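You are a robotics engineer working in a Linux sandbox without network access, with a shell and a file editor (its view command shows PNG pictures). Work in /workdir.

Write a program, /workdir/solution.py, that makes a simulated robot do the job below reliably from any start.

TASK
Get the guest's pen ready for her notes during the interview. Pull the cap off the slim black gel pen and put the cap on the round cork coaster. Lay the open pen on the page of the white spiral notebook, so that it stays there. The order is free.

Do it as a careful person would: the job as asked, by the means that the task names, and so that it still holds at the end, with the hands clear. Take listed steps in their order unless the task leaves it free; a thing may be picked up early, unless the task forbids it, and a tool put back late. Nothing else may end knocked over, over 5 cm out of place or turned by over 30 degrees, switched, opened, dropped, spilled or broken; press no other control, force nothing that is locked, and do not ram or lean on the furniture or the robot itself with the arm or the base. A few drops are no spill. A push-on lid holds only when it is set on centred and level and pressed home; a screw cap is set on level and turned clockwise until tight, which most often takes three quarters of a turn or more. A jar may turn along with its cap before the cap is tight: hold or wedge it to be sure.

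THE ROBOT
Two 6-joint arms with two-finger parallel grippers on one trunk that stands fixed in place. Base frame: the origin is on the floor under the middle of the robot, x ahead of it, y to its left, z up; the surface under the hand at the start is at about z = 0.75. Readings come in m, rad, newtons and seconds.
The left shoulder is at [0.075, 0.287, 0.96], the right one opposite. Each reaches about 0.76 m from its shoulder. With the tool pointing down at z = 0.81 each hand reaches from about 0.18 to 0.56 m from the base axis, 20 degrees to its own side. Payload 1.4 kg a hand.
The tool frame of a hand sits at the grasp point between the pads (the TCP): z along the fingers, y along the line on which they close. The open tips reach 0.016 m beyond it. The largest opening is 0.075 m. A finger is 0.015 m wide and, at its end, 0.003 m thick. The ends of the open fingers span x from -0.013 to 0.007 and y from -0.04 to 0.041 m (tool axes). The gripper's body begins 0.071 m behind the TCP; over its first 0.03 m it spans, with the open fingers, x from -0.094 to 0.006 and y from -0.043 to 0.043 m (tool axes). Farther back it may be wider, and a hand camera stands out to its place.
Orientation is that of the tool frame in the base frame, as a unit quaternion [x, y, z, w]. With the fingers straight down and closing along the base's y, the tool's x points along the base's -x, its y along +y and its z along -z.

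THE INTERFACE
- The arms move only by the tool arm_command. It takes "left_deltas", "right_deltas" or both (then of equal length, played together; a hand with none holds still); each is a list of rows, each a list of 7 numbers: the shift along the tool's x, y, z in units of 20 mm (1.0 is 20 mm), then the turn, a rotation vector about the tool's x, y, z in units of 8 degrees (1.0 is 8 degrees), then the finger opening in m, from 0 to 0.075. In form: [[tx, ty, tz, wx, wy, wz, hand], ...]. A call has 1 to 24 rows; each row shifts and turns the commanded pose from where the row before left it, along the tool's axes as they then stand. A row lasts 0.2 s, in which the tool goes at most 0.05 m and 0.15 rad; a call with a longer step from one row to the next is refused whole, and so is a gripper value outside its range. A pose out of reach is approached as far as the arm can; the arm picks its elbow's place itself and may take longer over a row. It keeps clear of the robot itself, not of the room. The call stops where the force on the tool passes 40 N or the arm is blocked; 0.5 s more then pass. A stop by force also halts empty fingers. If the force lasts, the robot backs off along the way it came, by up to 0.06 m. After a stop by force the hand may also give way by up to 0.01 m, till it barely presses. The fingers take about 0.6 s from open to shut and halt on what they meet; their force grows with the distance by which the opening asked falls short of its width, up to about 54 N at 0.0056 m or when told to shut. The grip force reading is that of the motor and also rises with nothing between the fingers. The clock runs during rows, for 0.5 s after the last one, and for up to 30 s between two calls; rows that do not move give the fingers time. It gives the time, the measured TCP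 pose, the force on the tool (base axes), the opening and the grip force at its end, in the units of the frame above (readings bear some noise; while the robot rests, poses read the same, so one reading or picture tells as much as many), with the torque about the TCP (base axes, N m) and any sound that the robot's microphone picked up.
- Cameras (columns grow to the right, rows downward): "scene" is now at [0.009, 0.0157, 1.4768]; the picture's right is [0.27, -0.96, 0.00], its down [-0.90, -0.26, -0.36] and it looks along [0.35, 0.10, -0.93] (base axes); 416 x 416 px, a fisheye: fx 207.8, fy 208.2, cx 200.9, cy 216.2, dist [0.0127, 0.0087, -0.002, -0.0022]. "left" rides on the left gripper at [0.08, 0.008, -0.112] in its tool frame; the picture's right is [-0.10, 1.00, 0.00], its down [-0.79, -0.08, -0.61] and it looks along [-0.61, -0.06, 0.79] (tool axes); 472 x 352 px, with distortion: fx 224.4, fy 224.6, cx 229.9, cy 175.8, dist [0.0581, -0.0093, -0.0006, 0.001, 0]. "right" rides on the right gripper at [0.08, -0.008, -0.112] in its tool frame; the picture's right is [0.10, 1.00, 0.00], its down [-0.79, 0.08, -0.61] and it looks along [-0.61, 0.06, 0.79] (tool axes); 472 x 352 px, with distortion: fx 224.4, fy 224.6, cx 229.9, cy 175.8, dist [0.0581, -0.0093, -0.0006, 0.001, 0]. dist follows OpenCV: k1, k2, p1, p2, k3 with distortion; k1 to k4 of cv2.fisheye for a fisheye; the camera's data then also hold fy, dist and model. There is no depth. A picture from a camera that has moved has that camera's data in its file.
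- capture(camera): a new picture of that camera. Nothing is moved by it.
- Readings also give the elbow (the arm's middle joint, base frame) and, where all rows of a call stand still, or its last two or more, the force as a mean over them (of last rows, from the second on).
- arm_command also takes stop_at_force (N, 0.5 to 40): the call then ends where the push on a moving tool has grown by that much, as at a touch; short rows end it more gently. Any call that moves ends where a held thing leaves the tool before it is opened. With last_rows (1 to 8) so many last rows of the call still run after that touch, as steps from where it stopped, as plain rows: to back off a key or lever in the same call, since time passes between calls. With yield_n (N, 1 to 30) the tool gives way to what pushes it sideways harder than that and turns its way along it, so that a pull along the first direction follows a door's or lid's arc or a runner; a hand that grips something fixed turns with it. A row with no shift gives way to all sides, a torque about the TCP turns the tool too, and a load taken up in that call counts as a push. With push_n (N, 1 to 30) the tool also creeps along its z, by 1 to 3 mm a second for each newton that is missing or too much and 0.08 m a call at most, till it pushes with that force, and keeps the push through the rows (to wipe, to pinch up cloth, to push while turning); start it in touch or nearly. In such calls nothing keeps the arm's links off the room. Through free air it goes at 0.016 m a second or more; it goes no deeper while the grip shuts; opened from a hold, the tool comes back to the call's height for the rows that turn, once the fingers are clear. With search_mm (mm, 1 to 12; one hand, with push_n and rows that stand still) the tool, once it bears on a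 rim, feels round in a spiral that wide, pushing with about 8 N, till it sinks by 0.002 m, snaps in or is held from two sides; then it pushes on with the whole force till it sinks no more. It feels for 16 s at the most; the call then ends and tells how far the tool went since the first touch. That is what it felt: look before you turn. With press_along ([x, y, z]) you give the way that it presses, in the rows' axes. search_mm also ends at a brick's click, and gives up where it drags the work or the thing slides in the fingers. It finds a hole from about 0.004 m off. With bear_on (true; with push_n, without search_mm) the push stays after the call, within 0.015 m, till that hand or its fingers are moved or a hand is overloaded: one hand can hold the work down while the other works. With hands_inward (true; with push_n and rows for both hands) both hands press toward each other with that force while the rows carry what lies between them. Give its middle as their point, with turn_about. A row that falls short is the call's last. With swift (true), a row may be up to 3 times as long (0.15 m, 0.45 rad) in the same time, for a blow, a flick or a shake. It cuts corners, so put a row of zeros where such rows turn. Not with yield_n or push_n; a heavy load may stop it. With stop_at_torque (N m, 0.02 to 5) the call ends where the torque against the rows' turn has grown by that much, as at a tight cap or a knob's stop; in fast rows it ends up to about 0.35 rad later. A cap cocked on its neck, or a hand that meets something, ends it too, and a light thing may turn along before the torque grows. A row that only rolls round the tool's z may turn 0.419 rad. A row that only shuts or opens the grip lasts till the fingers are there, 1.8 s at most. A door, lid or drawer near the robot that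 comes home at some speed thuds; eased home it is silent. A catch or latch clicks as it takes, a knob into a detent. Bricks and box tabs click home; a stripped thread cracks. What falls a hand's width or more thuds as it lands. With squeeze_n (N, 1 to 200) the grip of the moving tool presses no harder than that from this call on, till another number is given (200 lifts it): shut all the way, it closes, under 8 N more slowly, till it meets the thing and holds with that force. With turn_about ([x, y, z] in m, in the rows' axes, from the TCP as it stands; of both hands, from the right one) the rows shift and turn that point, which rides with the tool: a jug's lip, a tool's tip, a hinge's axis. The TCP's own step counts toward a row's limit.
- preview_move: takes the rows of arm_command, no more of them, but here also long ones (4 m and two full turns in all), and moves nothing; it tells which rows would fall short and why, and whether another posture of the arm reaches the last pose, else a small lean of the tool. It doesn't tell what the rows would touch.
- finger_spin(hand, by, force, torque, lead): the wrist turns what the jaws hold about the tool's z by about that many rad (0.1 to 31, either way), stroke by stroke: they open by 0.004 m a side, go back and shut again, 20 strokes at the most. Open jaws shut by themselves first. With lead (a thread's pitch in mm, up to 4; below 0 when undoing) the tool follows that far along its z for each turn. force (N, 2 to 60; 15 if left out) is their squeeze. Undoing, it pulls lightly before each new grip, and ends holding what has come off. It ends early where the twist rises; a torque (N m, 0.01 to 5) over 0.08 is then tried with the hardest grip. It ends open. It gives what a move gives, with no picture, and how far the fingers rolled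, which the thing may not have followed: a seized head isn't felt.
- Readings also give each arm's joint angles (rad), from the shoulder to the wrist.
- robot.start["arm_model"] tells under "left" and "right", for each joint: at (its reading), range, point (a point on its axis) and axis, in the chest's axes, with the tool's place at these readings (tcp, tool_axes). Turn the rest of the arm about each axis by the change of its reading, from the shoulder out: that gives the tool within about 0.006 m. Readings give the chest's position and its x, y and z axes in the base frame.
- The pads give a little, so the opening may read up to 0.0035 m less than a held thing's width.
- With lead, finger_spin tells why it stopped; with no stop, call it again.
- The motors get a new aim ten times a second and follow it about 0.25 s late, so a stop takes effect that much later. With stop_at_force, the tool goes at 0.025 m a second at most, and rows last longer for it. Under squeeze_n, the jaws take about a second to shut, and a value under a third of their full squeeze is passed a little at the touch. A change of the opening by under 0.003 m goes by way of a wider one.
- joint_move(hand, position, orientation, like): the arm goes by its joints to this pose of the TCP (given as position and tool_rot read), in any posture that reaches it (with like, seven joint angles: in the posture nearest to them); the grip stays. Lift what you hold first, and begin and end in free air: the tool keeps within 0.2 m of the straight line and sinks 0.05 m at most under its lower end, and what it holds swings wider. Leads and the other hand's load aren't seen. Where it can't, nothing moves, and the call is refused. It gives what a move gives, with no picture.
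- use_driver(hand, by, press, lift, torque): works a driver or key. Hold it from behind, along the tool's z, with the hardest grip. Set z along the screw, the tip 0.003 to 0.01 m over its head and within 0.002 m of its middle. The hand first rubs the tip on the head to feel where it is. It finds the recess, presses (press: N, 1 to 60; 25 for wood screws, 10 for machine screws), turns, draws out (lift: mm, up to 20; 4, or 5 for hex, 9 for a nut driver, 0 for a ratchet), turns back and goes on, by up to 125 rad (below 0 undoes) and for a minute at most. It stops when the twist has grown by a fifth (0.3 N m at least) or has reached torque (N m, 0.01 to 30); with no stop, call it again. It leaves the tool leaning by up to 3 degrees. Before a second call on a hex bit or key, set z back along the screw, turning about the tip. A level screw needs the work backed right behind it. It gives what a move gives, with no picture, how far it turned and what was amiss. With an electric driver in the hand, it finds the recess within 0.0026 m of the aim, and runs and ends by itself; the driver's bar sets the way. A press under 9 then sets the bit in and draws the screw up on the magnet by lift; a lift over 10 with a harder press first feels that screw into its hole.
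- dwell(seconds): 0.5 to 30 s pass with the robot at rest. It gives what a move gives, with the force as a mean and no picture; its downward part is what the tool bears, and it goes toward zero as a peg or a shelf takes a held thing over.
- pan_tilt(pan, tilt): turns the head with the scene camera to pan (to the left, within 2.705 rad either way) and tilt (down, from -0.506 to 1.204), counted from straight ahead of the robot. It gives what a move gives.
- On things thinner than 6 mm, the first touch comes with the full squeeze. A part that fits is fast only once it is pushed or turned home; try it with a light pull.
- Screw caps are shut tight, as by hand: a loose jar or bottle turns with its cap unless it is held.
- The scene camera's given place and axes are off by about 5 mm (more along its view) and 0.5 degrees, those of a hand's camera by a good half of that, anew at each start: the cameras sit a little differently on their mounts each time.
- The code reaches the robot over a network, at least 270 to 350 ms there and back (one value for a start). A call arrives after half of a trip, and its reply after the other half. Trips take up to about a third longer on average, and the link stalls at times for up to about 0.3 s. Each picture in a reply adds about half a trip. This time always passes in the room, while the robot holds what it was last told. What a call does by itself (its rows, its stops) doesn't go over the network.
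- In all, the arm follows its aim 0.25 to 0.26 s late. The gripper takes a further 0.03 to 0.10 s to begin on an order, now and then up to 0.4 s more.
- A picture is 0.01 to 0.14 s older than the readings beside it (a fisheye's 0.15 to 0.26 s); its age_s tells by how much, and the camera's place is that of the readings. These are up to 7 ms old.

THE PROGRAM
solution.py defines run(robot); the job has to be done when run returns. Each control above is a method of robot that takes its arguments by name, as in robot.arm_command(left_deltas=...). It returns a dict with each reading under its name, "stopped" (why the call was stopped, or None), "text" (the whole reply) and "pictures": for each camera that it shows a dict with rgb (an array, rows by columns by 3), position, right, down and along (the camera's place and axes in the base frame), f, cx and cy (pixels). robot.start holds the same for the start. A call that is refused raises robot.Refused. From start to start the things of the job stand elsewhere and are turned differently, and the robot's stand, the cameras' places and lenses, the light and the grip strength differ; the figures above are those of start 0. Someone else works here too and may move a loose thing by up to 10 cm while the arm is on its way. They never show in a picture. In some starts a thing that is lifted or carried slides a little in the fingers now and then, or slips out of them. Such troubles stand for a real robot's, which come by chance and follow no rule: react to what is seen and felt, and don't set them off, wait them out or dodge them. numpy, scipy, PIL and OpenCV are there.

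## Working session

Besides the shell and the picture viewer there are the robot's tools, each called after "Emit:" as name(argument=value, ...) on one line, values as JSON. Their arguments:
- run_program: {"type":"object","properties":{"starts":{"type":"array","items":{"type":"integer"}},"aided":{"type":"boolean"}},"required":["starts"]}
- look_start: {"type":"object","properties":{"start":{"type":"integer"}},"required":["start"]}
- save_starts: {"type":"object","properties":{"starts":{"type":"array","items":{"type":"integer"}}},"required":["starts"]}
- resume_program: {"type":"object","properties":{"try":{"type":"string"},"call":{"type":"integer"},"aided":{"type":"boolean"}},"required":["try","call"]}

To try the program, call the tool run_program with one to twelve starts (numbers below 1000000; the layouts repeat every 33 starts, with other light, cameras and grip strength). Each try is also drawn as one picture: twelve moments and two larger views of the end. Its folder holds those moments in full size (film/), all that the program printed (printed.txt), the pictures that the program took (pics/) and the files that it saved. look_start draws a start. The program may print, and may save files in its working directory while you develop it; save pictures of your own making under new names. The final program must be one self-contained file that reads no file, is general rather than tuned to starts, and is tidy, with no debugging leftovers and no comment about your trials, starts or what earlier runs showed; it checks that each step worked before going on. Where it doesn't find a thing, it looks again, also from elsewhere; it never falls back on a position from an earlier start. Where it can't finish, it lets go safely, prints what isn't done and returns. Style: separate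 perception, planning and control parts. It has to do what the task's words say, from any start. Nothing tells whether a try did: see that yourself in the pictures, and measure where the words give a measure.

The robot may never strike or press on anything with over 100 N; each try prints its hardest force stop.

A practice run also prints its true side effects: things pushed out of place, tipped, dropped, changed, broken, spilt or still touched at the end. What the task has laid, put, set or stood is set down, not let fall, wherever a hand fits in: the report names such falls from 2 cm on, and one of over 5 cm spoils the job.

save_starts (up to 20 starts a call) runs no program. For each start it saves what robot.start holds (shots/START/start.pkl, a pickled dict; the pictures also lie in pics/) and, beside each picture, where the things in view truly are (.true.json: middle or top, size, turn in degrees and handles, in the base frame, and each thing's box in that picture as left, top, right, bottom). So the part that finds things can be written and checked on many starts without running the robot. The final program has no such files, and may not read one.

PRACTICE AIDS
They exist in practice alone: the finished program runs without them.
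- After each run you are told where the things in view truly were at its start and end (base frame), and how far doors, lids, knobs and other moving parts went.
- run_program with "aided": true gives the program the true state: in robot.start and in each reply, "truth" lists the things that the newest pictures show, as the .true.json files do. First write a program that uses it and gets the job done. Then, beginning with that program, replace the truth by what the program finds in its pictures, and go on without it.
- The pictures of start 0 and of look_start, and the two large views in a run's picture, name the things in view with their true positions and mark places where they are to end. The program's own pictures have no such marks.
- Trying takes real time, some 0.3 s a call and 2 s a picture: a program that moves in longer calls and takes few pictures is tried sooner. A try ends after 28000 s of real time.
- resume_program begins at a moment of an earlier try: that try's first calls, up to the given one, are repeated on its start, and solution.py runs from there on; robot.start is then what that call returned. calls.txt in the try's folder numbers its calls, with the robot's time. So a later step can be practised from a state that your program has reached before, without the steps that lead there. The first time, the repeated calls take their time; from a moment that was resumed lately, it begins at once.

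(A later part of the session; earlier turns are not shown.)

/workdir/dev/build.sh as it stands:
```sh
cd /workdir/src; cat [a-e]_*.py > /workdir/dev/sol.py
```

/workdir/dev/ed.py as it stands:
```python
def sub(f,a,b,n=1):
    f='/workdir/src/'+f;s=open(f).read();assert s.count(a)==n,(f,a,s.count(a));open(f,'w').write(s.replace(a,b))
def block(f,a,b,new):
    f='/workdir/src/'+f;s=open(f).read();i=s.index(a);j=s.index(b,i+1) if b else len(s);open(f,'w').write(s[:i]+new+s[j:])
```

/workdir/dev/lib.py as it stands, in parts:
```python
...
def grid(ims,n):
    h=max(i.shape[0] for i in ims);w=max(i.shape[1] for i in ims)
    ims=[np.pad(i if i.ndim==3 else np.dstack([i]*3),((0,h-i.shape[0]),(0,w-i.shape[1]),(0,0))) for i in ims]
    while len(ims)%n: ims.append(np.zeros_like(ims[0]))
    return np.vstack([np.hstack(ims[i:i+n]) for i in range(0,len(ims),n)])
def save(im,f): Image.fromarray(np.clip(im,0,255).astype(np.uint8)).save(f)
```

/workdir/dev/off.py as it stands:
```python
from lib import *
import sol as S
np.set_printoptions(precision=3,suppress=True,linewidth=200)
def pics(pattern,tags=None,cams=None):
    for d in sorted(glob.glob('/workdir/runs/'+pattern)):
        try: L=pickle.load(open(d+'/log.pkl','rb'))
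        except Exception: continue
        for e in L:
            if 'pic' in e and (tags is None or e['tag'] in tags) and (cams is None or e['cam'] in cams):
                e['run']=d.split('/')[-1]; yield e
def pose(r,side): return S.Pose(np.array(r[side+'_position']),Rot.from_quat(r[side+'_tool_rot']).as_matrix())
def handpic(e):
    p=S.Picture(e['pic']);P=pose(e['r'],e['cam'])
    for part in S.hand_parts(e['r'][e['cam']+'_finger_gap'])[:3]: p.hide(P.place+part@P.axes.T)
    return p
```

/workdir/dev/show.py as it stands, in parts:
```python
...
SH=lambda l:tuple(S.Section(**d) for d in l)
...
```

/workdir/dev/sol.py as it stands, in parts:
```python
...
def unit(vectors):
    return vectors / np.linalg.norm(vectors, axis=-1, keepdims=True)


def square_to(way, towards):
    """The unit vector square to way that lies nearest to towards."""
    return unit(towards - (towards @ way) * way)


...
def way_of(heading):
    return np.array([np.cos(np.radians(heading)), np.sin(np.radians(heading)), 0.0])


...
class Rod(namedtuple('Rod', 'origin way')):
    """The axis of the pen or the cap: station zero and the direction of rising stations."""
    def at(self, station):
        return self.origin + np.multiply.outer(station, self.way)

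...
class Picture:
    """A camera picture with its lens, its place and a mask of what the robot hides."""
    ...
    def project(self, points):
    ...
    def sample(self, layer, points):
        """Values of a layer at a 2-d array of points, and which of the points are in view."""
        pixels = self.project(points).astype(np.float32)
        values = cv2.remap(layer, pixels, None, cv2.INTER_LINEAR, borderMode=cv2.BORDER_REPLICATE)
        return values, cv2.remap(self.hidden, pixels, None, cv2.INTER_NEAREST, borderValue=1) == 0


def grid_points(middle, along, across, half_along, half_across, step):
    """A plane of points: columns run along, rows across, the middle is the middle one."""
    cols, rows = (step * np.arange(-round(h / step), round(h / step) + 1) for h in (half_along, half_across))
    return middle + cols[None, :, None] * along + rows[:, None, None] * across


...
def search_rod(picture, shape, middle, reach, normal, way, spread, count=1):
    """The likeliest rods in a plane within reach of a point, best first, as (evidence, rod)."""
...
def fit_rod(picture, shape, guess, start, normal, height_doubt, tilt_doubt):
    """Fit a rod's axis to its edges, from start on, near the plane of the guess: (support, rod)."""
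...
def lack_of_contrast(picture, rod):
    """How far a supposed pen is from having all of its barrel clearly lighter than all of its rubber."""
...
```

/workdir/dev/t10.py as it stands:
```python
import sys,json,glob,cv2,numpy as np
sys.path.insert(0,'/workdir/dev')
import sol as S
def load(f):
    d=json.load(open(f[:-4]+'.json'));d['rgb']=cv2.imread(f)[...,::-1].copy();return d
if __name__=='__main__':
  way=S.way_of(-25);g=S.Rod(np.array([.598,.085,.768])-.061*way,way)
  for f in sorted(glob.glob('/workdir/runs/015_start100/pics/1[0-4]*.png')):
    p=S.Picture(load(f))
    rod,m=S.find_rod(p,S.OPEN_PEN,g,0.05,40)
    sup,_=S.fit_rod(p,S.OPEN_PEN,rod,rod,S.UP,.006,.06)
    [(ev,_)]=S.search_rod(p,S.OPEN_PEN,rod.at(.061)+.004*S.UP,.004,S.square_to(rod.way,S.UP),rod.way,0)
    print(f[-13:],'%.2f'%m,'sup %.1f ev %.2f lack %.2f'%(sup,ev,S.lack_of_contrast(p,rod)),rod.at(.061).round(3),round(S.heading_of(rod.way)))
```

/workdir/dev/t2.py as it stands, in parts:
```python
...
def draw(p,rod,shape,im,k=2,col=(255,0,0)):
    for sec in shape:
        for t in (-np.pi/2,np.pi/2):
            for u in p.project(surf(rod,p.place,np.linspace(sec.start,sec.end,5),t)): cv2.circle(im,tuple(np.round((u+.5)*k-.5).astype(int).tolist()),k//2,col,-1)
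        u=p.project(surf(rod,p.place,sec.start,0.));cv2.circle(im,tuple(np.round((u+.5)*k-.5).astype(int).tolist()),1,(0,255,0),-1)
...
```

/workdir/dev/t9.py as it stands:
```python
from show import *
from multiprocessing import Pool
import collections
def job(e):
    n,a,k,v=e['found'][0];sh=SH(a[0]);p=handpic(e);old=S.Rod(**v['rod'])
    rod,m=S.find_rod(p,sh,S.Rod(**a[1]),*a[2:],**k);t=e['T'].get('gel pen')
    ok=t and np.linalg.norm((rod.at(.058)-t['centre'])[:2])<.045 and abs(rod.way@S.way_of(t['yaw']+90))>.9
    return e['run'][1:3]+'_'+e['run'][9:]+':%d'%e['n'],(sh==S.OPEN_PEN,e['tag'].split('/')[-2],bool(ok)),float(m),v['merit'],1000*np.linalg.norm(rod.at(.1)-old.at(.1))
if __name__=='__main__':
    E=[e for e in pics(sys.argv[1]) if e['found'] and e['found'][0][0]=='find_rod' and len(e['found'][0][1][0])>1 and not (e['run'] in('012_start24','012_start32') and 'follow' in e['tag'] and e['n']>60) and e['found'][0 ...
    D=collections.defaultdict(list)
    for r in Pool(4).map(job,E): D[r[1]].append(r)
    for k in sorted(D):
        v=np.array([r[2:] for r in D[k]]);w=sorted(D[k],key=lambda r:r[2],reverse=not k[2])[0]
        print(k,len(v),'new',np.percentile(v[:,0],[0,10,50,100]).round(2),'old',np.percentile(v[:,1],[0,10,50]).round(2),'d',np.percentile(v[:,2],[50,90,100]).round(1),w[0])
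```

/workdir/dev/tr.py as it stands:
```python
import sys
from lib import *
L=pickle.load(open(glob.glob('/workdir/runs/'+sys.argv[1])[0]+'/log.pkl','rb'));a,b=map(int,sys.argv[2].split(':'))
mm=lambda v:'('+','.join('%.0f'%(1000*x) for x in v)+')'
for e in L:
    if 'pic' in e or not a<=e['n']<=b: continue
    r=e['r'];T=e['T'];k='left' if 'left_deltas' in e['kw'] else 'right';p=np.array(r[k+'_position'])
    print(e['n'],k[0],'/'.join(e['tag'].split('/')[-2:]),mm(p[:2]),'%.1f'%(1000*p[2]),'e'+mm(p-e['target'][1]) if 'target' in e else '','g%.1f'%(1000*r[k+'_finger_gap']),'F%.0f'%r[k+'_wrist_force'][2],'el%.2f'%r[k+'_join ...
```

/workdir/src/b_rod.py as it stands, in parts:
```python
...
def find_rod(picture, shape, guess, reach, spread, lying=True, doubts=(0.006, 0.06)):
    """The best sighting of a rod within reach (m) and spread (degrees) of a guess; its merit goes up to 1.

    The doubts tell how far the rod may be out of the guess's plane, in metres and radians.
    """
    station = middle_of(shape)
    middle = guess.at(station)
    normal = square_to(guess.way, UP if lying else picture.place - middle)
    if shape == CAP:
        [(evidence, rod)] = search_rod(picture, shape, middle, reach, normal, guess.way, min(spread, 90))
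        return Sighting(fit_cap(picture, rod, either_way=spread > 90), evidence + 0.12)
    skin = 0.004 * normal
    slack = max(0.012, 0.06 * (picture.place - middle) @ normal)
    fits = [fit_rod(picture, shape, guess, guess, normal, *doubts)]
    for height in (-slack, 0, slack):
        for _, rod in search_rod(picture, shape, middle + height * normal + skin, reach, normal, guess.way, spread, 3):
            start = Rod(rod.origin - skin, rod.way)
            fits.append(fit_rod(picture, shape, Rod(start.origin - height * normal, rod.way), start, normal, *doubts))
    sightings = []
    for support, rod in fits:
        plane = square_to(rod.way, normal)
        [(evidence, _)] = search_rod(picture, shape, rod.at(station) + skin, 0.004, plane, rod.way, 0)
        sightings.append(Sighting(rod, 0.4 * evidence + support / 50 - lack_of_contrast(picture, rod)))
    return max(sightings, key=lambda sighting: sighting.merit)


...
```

View /workdir/m.png

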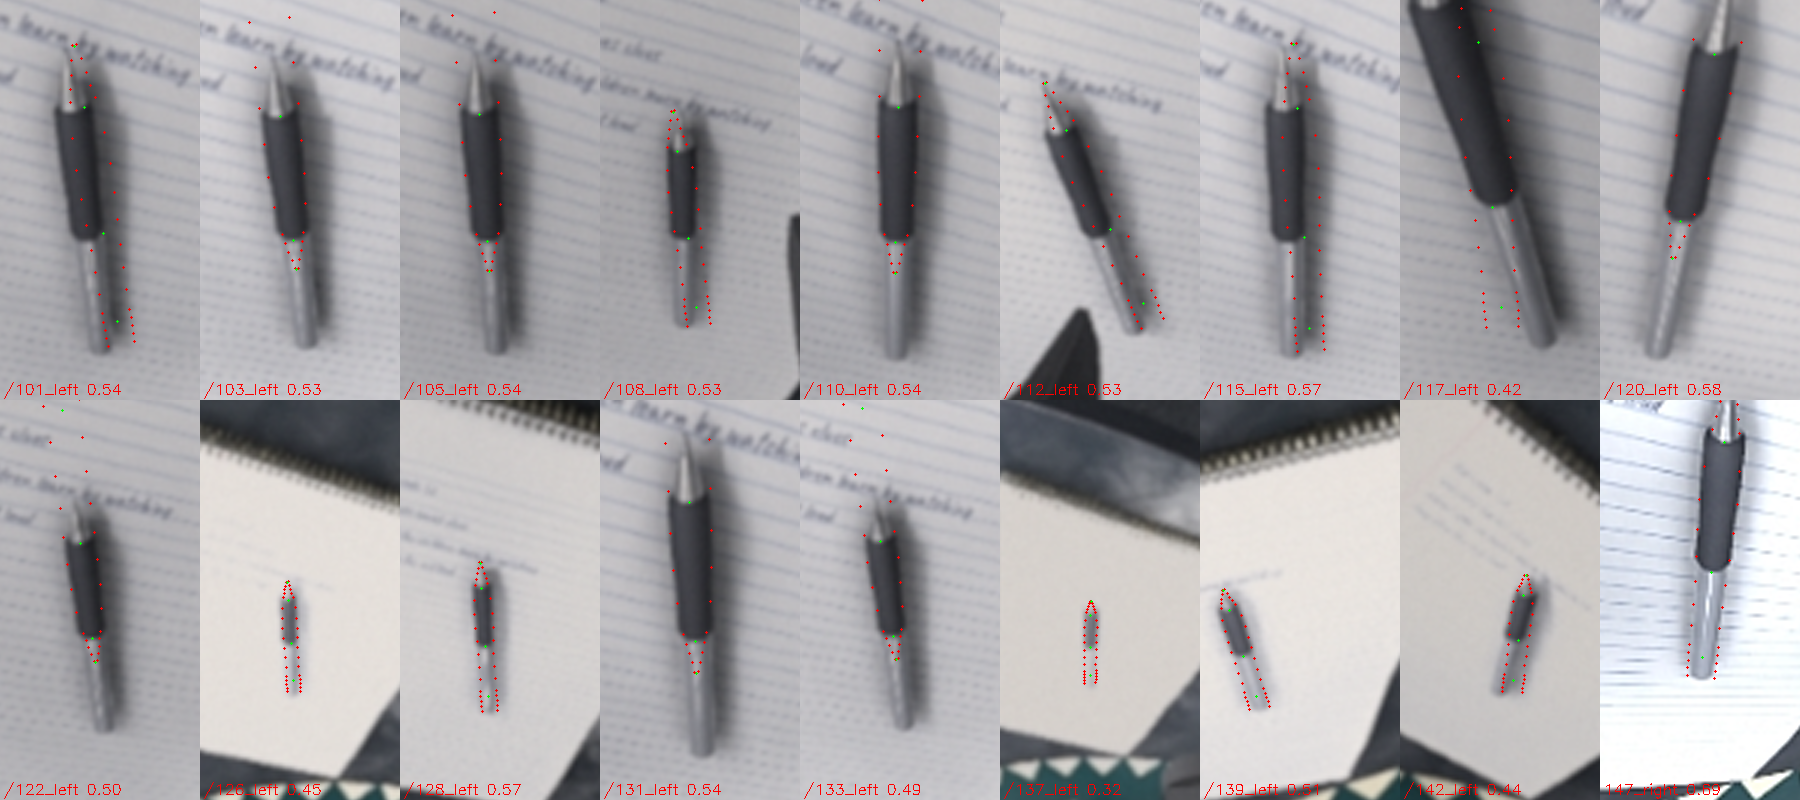

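```bash
cd /workdir/dev && cat t1.py lib.py | head -60; cat > t12.py <<'E'
from show import *
ims=[]
for e in pics('01[134]*'):
    if e['found'] and e['found'][0][0]=='find_rod' and e['tag'].endswith('inspect/spot'):
        n,a,k,v=e['found'][0];sh=SH(a[0])
        if sh==S.CAP or v['merit']<.45: continue
        if sh==S.CAPPED_PEN and len(ims)%4: continue
        p=S.Picture(e['pic']);rod=S.Rod(**v['rod']);ac=S.unit(np.cross(rod.way,p.place-rod.origin))
        pts=S.grid_points(rod.at(.072),ac,rod.way,.012,.085,.0004)
        pts=S.grid_points(rod.at(.072),ac,rod.way*2,.012,.0425,.0002)
        im=np.clip(p.sample(p.rgb,pts)[0],0,255).astype(np.uint8);im[::12,[60-26,60+26]]=(255,0,0);ims.append(im)
save(grid(ims[:45],15),'/workdir/m.png');print(len(ims))
E
python t12.py
```

```text
from off import *
import time,sys
def trod(e):
    T=e['T'];c=np.array(T['pen cap']['centre']);g=np.array(T['gel pen']['centre']);d=S.unit(c-g);return S.Rod(g-.058*d,d)
if __name__=='__main__':
  for e in pics('007*',['park','survey']):
    p=handpic(e) if e['cam']!='scene' else S.Picture(e['pic']);t=trod(e);t0=time.time()
    mid,reach=(np.array([.5,-.1,.756]),.3) if e['cam']=='scene' else (t.at(.072),.15)
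    F=S.search_rod(p,S.CAPPED_PEN,mid,reach)
    print(e['run'],e['tag'],'%.1fs'%(time.time()-t0),*['| %.2f %3.0fmm %4.0f'%(v,1000*np.linalg.norm(r.at(.072)-t.at(.072)),S.heading_of(r.way)) for v,r in F])
import numpy as np, cv2, json, glob, pickle
from PIL import Image
from scipy.spatial.transform import Rotation as Rot
def Rcam(p): return np.stack([p['right'],p['down'],p['along']],1).astype(float)
def proj_c(p,Pc):
    Pc=np.asarray(Pc,float); d=np.asarray(p['dist'])
    if p['model']=='fisheye':
        r=np.hypot(Pc[...,0],Pc[...,1])+1e-12; th=np.arctan2(r,Pc[...,2]); t2=th*th
        s=th*(1+t2*(d[0]+t2*(d[1]+t2*(d[2]+t2*d[3]))))/r
        x=Pc[...,0]*s;y=Pc[...,1]*s
    else:
        z=np.maximum(Pc[...,2],1e-6);a=Pc[...,0]/z;b=Pc[...,1]/z;r2=np.minimum(a*a+b*b,4)
        k=1+r2*(d[0]+r2*(d[1]+r2*d[4]))
        x=a*k+2*d[2]*a*b+d[3]*(r2+2*a*a);y=b*k+d[2]*(r2+2*b*b)+2*d[3]*a*b
    return np.stack([p['f']*x+p['cx'],p['fy']*y+p['cy']],-1)
def proj(p,P): return proj_c(p,(np.asarray(P,float)-p['position'])@Rcam(p))
def ortho(p,x0,x1,y0,y1,z,res):
    xs=np.arange(x1,x0,-res);ys=np.arange(y1,y0,-res)
    X,Y=np.meshgrid(xs,ys,indexing='ij')
    uv=proj(p,np.stack([X,Y,np.full_like(X,z)],-1)).astype(np.float32)
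    return cv2.remap(p['rgb'],uv[...,0],uv[...,1],cv2.INTER_CUBIC)
def start(s): return pickle.load(open(f'/workdir/shots/{s}/start.pkl','rb'))
def truth(s,cam=None):
    T={}
    for f in glob.glob(f'/workdir/shots/{s}/pics/*{cam or ""}.true.json'):
        for t in json.load(open(f))['things']: T[t['name']]=t
    return T
def grid(ims,n):
    h=max(i.shape[0] for i in ims);w=max(i.shape[1] for i in ims)
    ims=[np.pad(i if i.ndim==3 else np.dstack([i]*3),((0,h-i.shape[0]),(0,w-i.shape[1]),(0,0))) for i in ims]
    while len(ims)%n: ims.append(np.zeros_like(ims[0]))
    return np.vstack([np.hstack(ims[i:i+n]) for i in range(0,len(ims),n)])
def save(im,f): Image.fromarray(np.clip(im,0,255).astype(np.uint8)).save(f)
46
```

View /workdir/m.png

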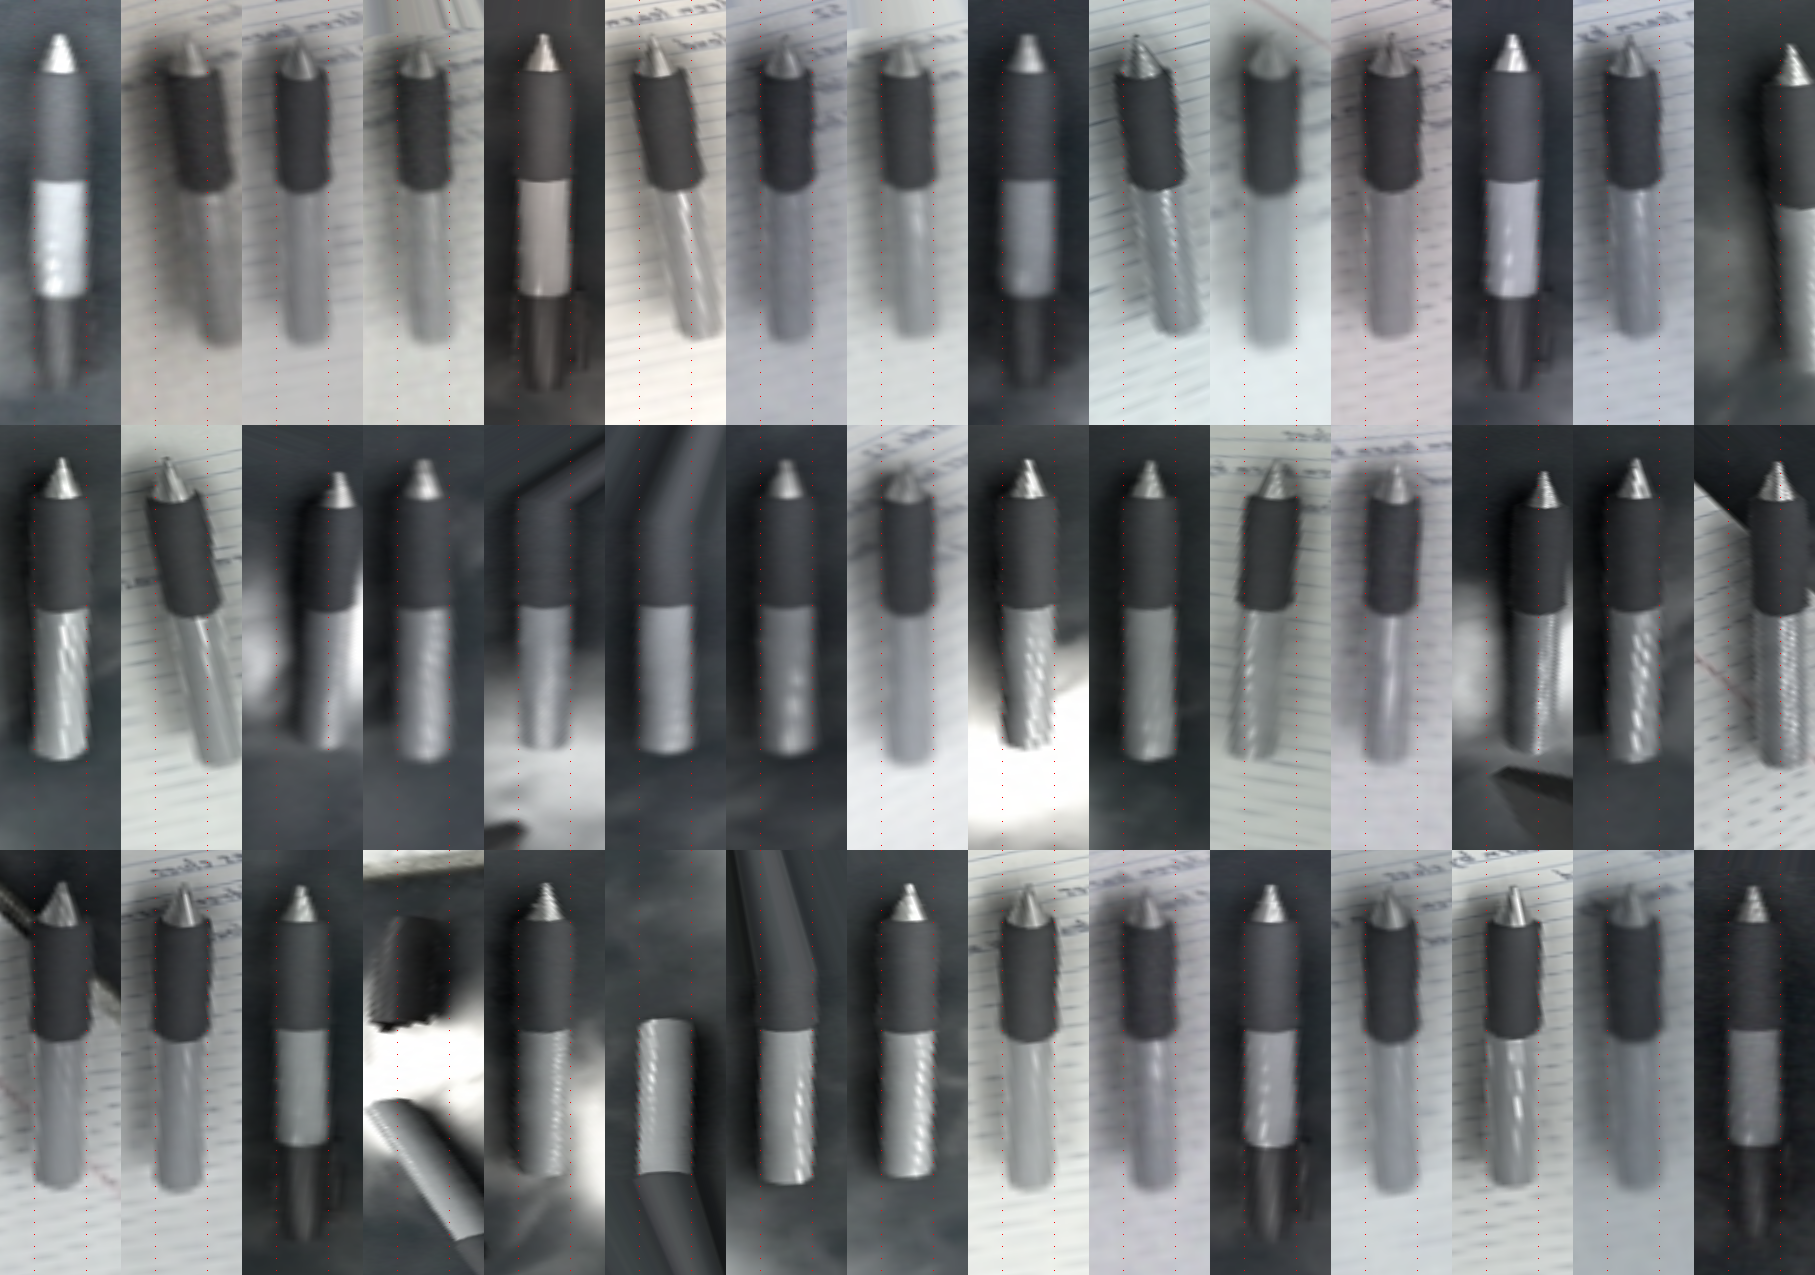

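```bash
cd /workdir/dev && cat > t13.py <<'E'
from show import *
from t10 import load
way=S.way_of(-25);g=S.Rod(np.array([.598,.085,.768])-.061*way,way)
ims=[]
for nm in ('101','103','131'):
    d=load('/workdir/runs/015_start100/pics/%s_left.png'%nm);p=S.Picture(d);shape=S.OPEN_PEN;normal=S.UP;skin=.004*normal;middle=g.at(.061);doubts=(.006,.06)
    for height in (-.012,0,.012):
        for e0,rod in S.search_rod(p, shape, middle + height * normal + skin, .12, normal, g.way, 40, 3):
            start=S.Rod(rod.origin-skin,rod.way)
            sup,r=S.fit_rod(p,shape,S.Rod(start.origin-height*normal,rod.way),start,normal,*doubts)
            [(ev,_)]=S.search_rod(p,shape,r.at(.061)+skin,.004,S.square_to(r.way,normal),r.way,0);la=S.lack_of_contrast(p,r)
            z=3;im=cv2.resize(d['rgb'],None,fx=z,fy=z,interpolation=cv2.INTER_CUBIC);draw(p,start,shape,im,z,(0,0,255));draw(p,r,shape,im,z);c=(z*p.project(np.array([.616,.07,.77]))).astype(int);im=im[max(0,c[1]-220):,max(0,c[0]-100):][:400,:200].copy();cv2.putText(im,'%.2f s%.0f e%.2f l%.2f'%(e0,sup,ev,la),(3,394),0,.5,(255,0,0),1);ims.append(im)
save(grid(ims,9),'/workdir/m.png')
E
python t13.py
```

```text
(no output)
```

View /workdir/m.png

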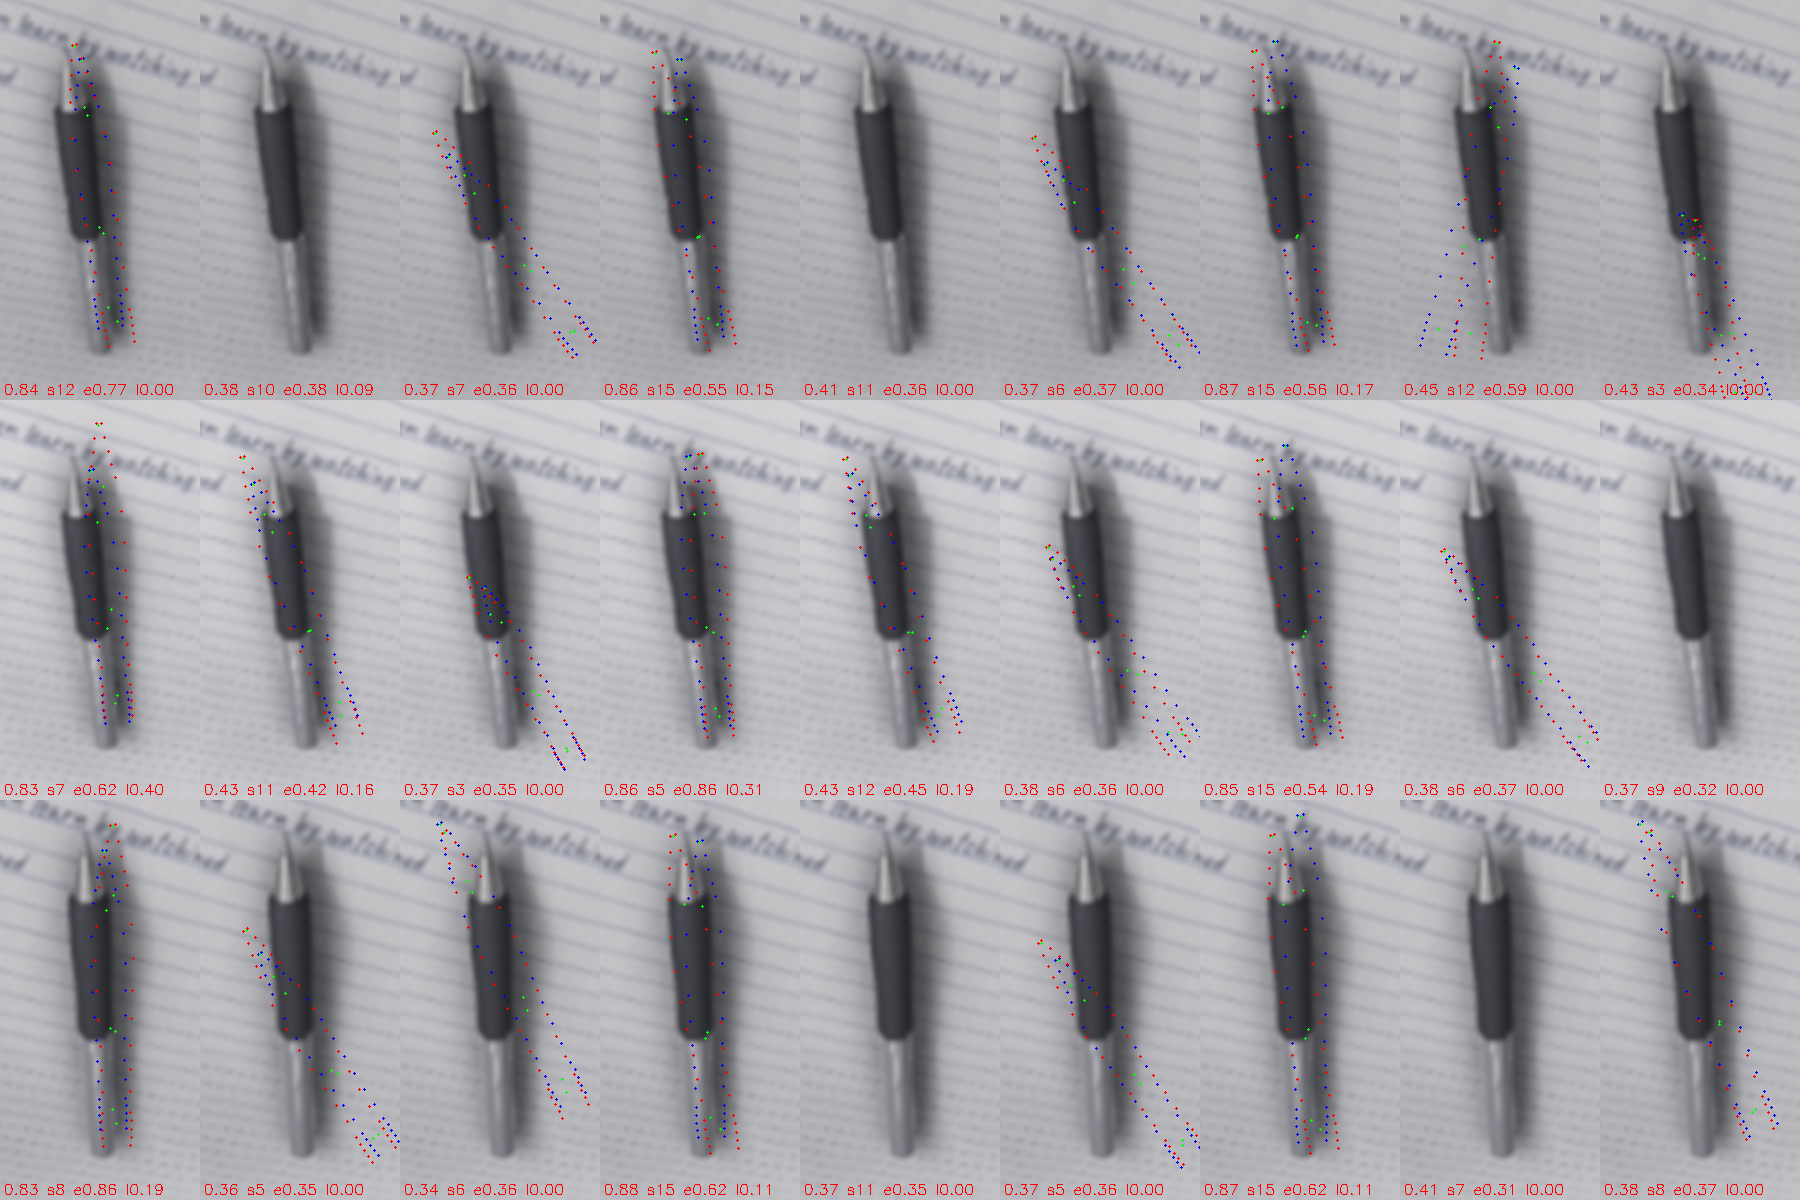

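```bash
cd /workdir/dev && python - <<'E'
from ed import *
sub('b_rod.py',"""        for _, rod in search_rod(picture, shape, middle + height * normal + skin, reach, normal, guess.way, spread, 3):
            start = Rod(rod.origin - skin, rod.way)
""","""        peaks = search_rod(picture, shape, middle + height * normal + skin, reach, normal, guess.way, spread, 3)
        # A shadow beside the pen draws the best peak aside.
        for (_, rod), aside in zip(peaks[:1] * 2 + peaks, (0.004, -0.004, 0, 0, 0)):
            start = Rod(rod.origin - skin + aside * np.cross(normal, rod.way), rod.way)
""")
E
sh build.sh; python t10.py; time python t9.py '01[0-4]*'
```

```text
/101_left.png 0.64 sup 16.1 ev 0.81 lack 0.00 [0.614 0.065 0.776] -25
/103_left.png 0.64 sup 16.1 ev 0.81 lack 0.00 [0.615 0.067 0.776] -24
/105_left.png 0.64 sup 15.9 ev 0.82 lack 0.00 [0.614 0.065 0.776] -25
/108_left.png 0.54 sup 14.6 ev 0.63 lack 0.00 [0.615 0.06  0.773] -29
/110_left.png 0.56 sup 15.7 ev 0.62 lack 0.00 [0.615 0.066 0.776] -29
/112_left.png 0.58 sup 15.5 ev 0.69 lack 0.00 [0.616 0.07  0.776] -24
/115_left.png 0.64 sup 16.0 ev 0.81 lack 0.00 [0.615 0.065 0.775] -25
/117_left.png 0.51 sup 11.0 ev 0.75 lack 0.00 [0.622 0.065 0.769] -25
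/120_left.png 0.56 sup 16.5 ev 0.59 lack 0.00 [0.613 0.063 0.776] -29
/122_left.png 0.62 sup 15.6 ev 0.83 lack 0.00 [0.617 0.065 0.775] -25
/126_left.png 0.45 sup 7.2 ev 0.78 lack 0.00 [0.632 0.052 0.769] -25
/128_left.png 0.57 sup 12.2 ev 0.81 lack 0.00 [0.627 0.052 0.77 ] -25
/131_left.png 0.64 sup 16.0 ev 0.82 lack 0.00 [0.614 0.068 0.776] -25
/133_left.png 0.62 sup 15.1 ev 0.82 lack 0.00 [0.616 0.065 0.773] -25
/137_left.png 0.32 sup 3.6 ev 0.63 lack 0.00 [0.641 0.047 0.77 ] -24
/139_left.png 0.51 sup 10.3 ev 0.77 lack 0.00 [0.609 0.035 0.769] -26
/142_left.png 0.53 sup 9.8 ev 0.82 lack 0.00 [0.629 0.074 0.77 ] -25
147_right.png 0.69 sup 18.6 ev 0.78 lack 0.00 [0.601 0.081 0.764] -24
(False, 'follow', True) 172 new [0.47 0.53 0.65 0.73] old [0.45 0.53 0.65] d [0.3 0.9 4.4] 13_33:15
(False, 'guesses', True) 36 new [0.49 0.74 0.84 0.9 ] old [0.49 0.74 0.84] d [0.6 2.3 3. ] 11_21:9
(False, 'hold_up', True) 37 new [0.45 0.48 0.56 0.6 ] old [0.35 0.43 0.55] d [ 0.5  4.2 27.2] 10_26:29
(False, 'inspect', True) 43 new [0.85 0.87 0.92 0.95] old [0.84 0.87 0.92] d [0.5 1.2 1.5] 11_10:11
(False, 'take_barrel', True) 74 new [0.76 0.78 0.82 0.88] old [0.54 0.73 0.79] d [0.4 2.2 8.1] 11_9:34
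(True, 'follow', False) 8 new [-0.08  0.01  0.12  0.31] old [0.14 0.25 0.34] d [15.7 22.5 24.9] 14_32:61
(True, 'follow', True) 34 new [0.55 0.64 0.7  0.77] old [0.53 0.57 0.69] d [ 0.7 17.8 29. ] 12_25:152
(True, 'guesses', False) 9 new [0.3  0.32 0.37 0.51] old [0.03 0.13 0.35] d [192.4 382.6 392. ] 13_32:72
(True, 'guesses', True) 3 new [0.55 0.56 0.62 0.67] old [0.49 0.51 0.57] d [11.5 17.2 18.7] 12_24:130
(True, 'inspect', False) 70 new [0.04 0.31 0.39 0.54] old [0.19 0.38 0.5 ] d [ 72.8 169.9 232.8] 14_32:64
(True, 'inspect', True) 54 new [0.43 0.62 0.66 0.83] old [0.39 0.49 0.64] d [  1.2   7.8 130.4] 13_25:81
real	6m48.165s
user	13m14.228s
sys	0m1.074s
```

```bash
cd /workdir && python dev/tr.py 014_start32 40:200 "pen cap" | grep -v touch_down | cut -c1-130 | awk 'NR>25' ; python dev/show.py 014_start32 56:175
```

```text
82 l grip/open_to (354,-199) 773.1  g9.7 F4 el1.02 cap(557,-142,755) 
83 l pick/move (354,-201) 801.0 e(0,-2,0) g9.7 F-2 el0.98 cap(557,-142,755) 
84 l hover/move (607,3) 813.6 e(2,-2,4) g9.7 F0 el0.72 cap(557,-142,755) 
86 l lay/move (604,5) 794.1 e(-1,1,-2) g9.7 F1 el0.79 cap(557,-142,755) 
93 l release/open_to (605,5) 784.8  g14.4 F-0 el0.80 cap(557,-142,755) 
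94 l release/open_to (604,6) 784.3  g29.6 F-0 el0.80 cap(557,-142,755) 
95 l back_off/move (575,19) 841.7 e(0,0,-2) g29.6 F-1 el1.04 cap(557,-142,755) 
96 l back_off/move (547,31) 902.0 e(1,-1,0) g29.6 F-1 el1.17 cap(557,-142,755) 
97 l travel/move (571,20) 877.3 e(2,-1,5) g74.9 F-2 el0.87 cap(557,-142,755) 
99 l go_high/move (412,108) 1032.7 e(1,0,3) g74.9 F0 el0.99 cap(557,-142,755) 
100 l go_high/move (290,494) 1029.9 e(1,1,-0) g74.9 F-2 el1.38 cap(557,-142,755) 
101 r go_high/move (397,-253) 1030.2 e(-0,0,0) g74.9 F-4 el1.22 cap(557,-142,755) 
102 r travel/move (554,-232) 850.3 e(3,-0,2) g74.9 F-1 el0.92 cap(557,-142,755) 
104 r travel/move (542,-163) 849.4 e(-1,-1,1) g74.9 F0 el0.86 cap(557,-142,755) 
106 r pick/move (539,-153) 811.2 e(-3,1,-3) g40.2 F1 el1.19 cap(557,-142,755) 
108 r pick/move (566,-126) 796.7 e(1,0,2) g40.2 F0 el0.93 cap(557,-142,755) 
110 r pick/move (555,-139) 776.8 e(-2,-1,-3) g40.2 F-1 el1.08 cap(557,-142,755) 
120 r fetch/pick (564,-139) 769.6  g19.9 F3 el1.10 cap(557,-152,755) 
121 r grip/open_to (564,-140) 769.6  g0.0 F4 el1.10 cap(545,-160,755) 
122 r grip/open_to (558,-132) 770.6  g35.1 F-0 el1.09 cap(545,-160,755) 
123 r back_off/move (541,-145) 832.1 e(-2,-1,-5) g35.1 F-2 el1.14 cap(545,-160,755) 
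124 r travel/move (544,-152) 852.2 e(2,2,4) g74.9 F-1 el0.80 cap(545,-160,755) 
126 r travel/move (476,-150) 848.1 e(-1,0,-2) g74.9 F-0 el1.25 cap(545,-160,755) 
128 r travel/move (534,-162) 851.6 e(1,0,2) g74.9 F-2 el0.74 cap(545,-160,755) 
130 r travel/move (540,-88) 860.8 e(3,0,2) g74.9 F-2 el0.75 cap(545,-160,755) 
132 r travel/move (584,-163) 843.0 e(-0,-1,-1) g74.9 F-1 el1.10 cap(545,-160,755) 
134 r back_off/move (566,-169) 907.7 e(0,0,-2) g74.9 F-1 el1.07 cap(545,-160,755) 
135 r travel/move (598,-164) 856.9 e(1,1,3) g74.9 F1 el0.75 cap(545,-160,755) 
137 r travel/move (531,-177) 849.3 e(-3,-0,-0) g74.9 F1 el0.80 cap(545,-160,755) 
139 r pick/move (533,-172) 813.7 e(-1,-1,-1) g40.2 F0 el1.18 cap(545,-160,755) 
141 r pick/move (547,-150) 797.2 e(1,0,3) g40.2 F1 el1.07 cap(545,-160,755) 
143 r pick/move (555,-152) 785.0 e(6,2,5) g40.2 F2 el1.04 cap(545,-160,755) 
152 r fetch/pick (558,-155) 769.0  g19.9 F3 el1.06 cap(555,-185,755) 
153 r grip/open_to (559,-155) 769.0  g0.0 F4 el1.06 cap(555,-185,755) 
154 r grip/open_to (555,-150) 770.0  g34.7 F0 el1.06 cap(555,-185,755) 
155 r back_off/move (546,-160) 840.4 e(3,1,3) g35.1 F-0 el1.06 cap(555,-185,755) 
156 r travel/move (538,-170) 851.7 e(2,0,2) g74.9 F-0 el0.74 cap(555,-185,755) 
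158 r move/move (541,-162) 829.6 e(-1,-1,-4) g40.2 F-1 el1.00 cap(555,-185,755) 
159 r move/move (543,-155) 808.0 e(-4,-2,-7) g40.2 F0 el1.13 cap(555,-185,755) 
161 r pick/move (553,-181) 792.7 e(-2,1,-2) g40.2 F-1 el1.20 cap(555,-185,755) 
163 r pick/move (561,-187) 783.0 e(4,-1,3) g40.2 F1 el1.19 cap(555,-185,755) 
171 r fetch/pick (560,-189) 770.1  g20.3 F5 el1.20 cap(555,-185,755) 
172 r grip/open_to (564,-188) 770.0  g12.9 F4 el1.20 cap(560,-183,756) 
173 r pick/move (564,-189) 802.1 e(0,-1,1) g12.5 F-2 el1.10 cap(559,-184,787) 
174 r hover/move (656,-360) 808.4 e(2,-0,4) g12.5 F1 el0.78 cap(651,-357,789) 
176 r hover/move (652,-376) 805.9 e(0,-0,2) g12.5 F-0 el0.79 cap(647,-372,786) 
178 r lay/move (650,-375) 787.7 e(-2,1,-3) g12.5 F0 el0.82 cap(645,-373,769) 
184 r release/open_to (653,-374) 782.8  g17.5 F0 el0.83 cap(650,-374,761) 
185 r release/open_to (650,-373) 781.8  g29.6 F-0 el0.83 cap(650,-374,761) 
186 r back_off/move (622,-361) 839.0 e(-1,0,-5) g29.6 F-1 el1.02 cap(650,-374,761) 
187 r back_off/move (597,-348) 898.7 e(0,0,-3) g29.6 F-0 el1.09 cap(650,-374,761) 
188 r travel/move (622,-358) 848.7 e(2,-0,4) g74.9 F0 el0.90 cap(650,-374,761) 
191 r go_high/move (459,-342) 1033.9 e(1,-1,4) g74.9 F-1 el0.96 cap(650,-374,761) 
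192 r go_high/move (289,-493) 1030.1 e(-1,0,0) g74.9 F1 el1.40 cap(650,-374,761) 
193 r survey (288,-493) 1030.1  g74.9 F0 el1.40 cap(650,-374,761) 
194 r survey (288,-493) 1030.1  g74.9 F1 el1.40 cap(650,-374,761) 
29
```

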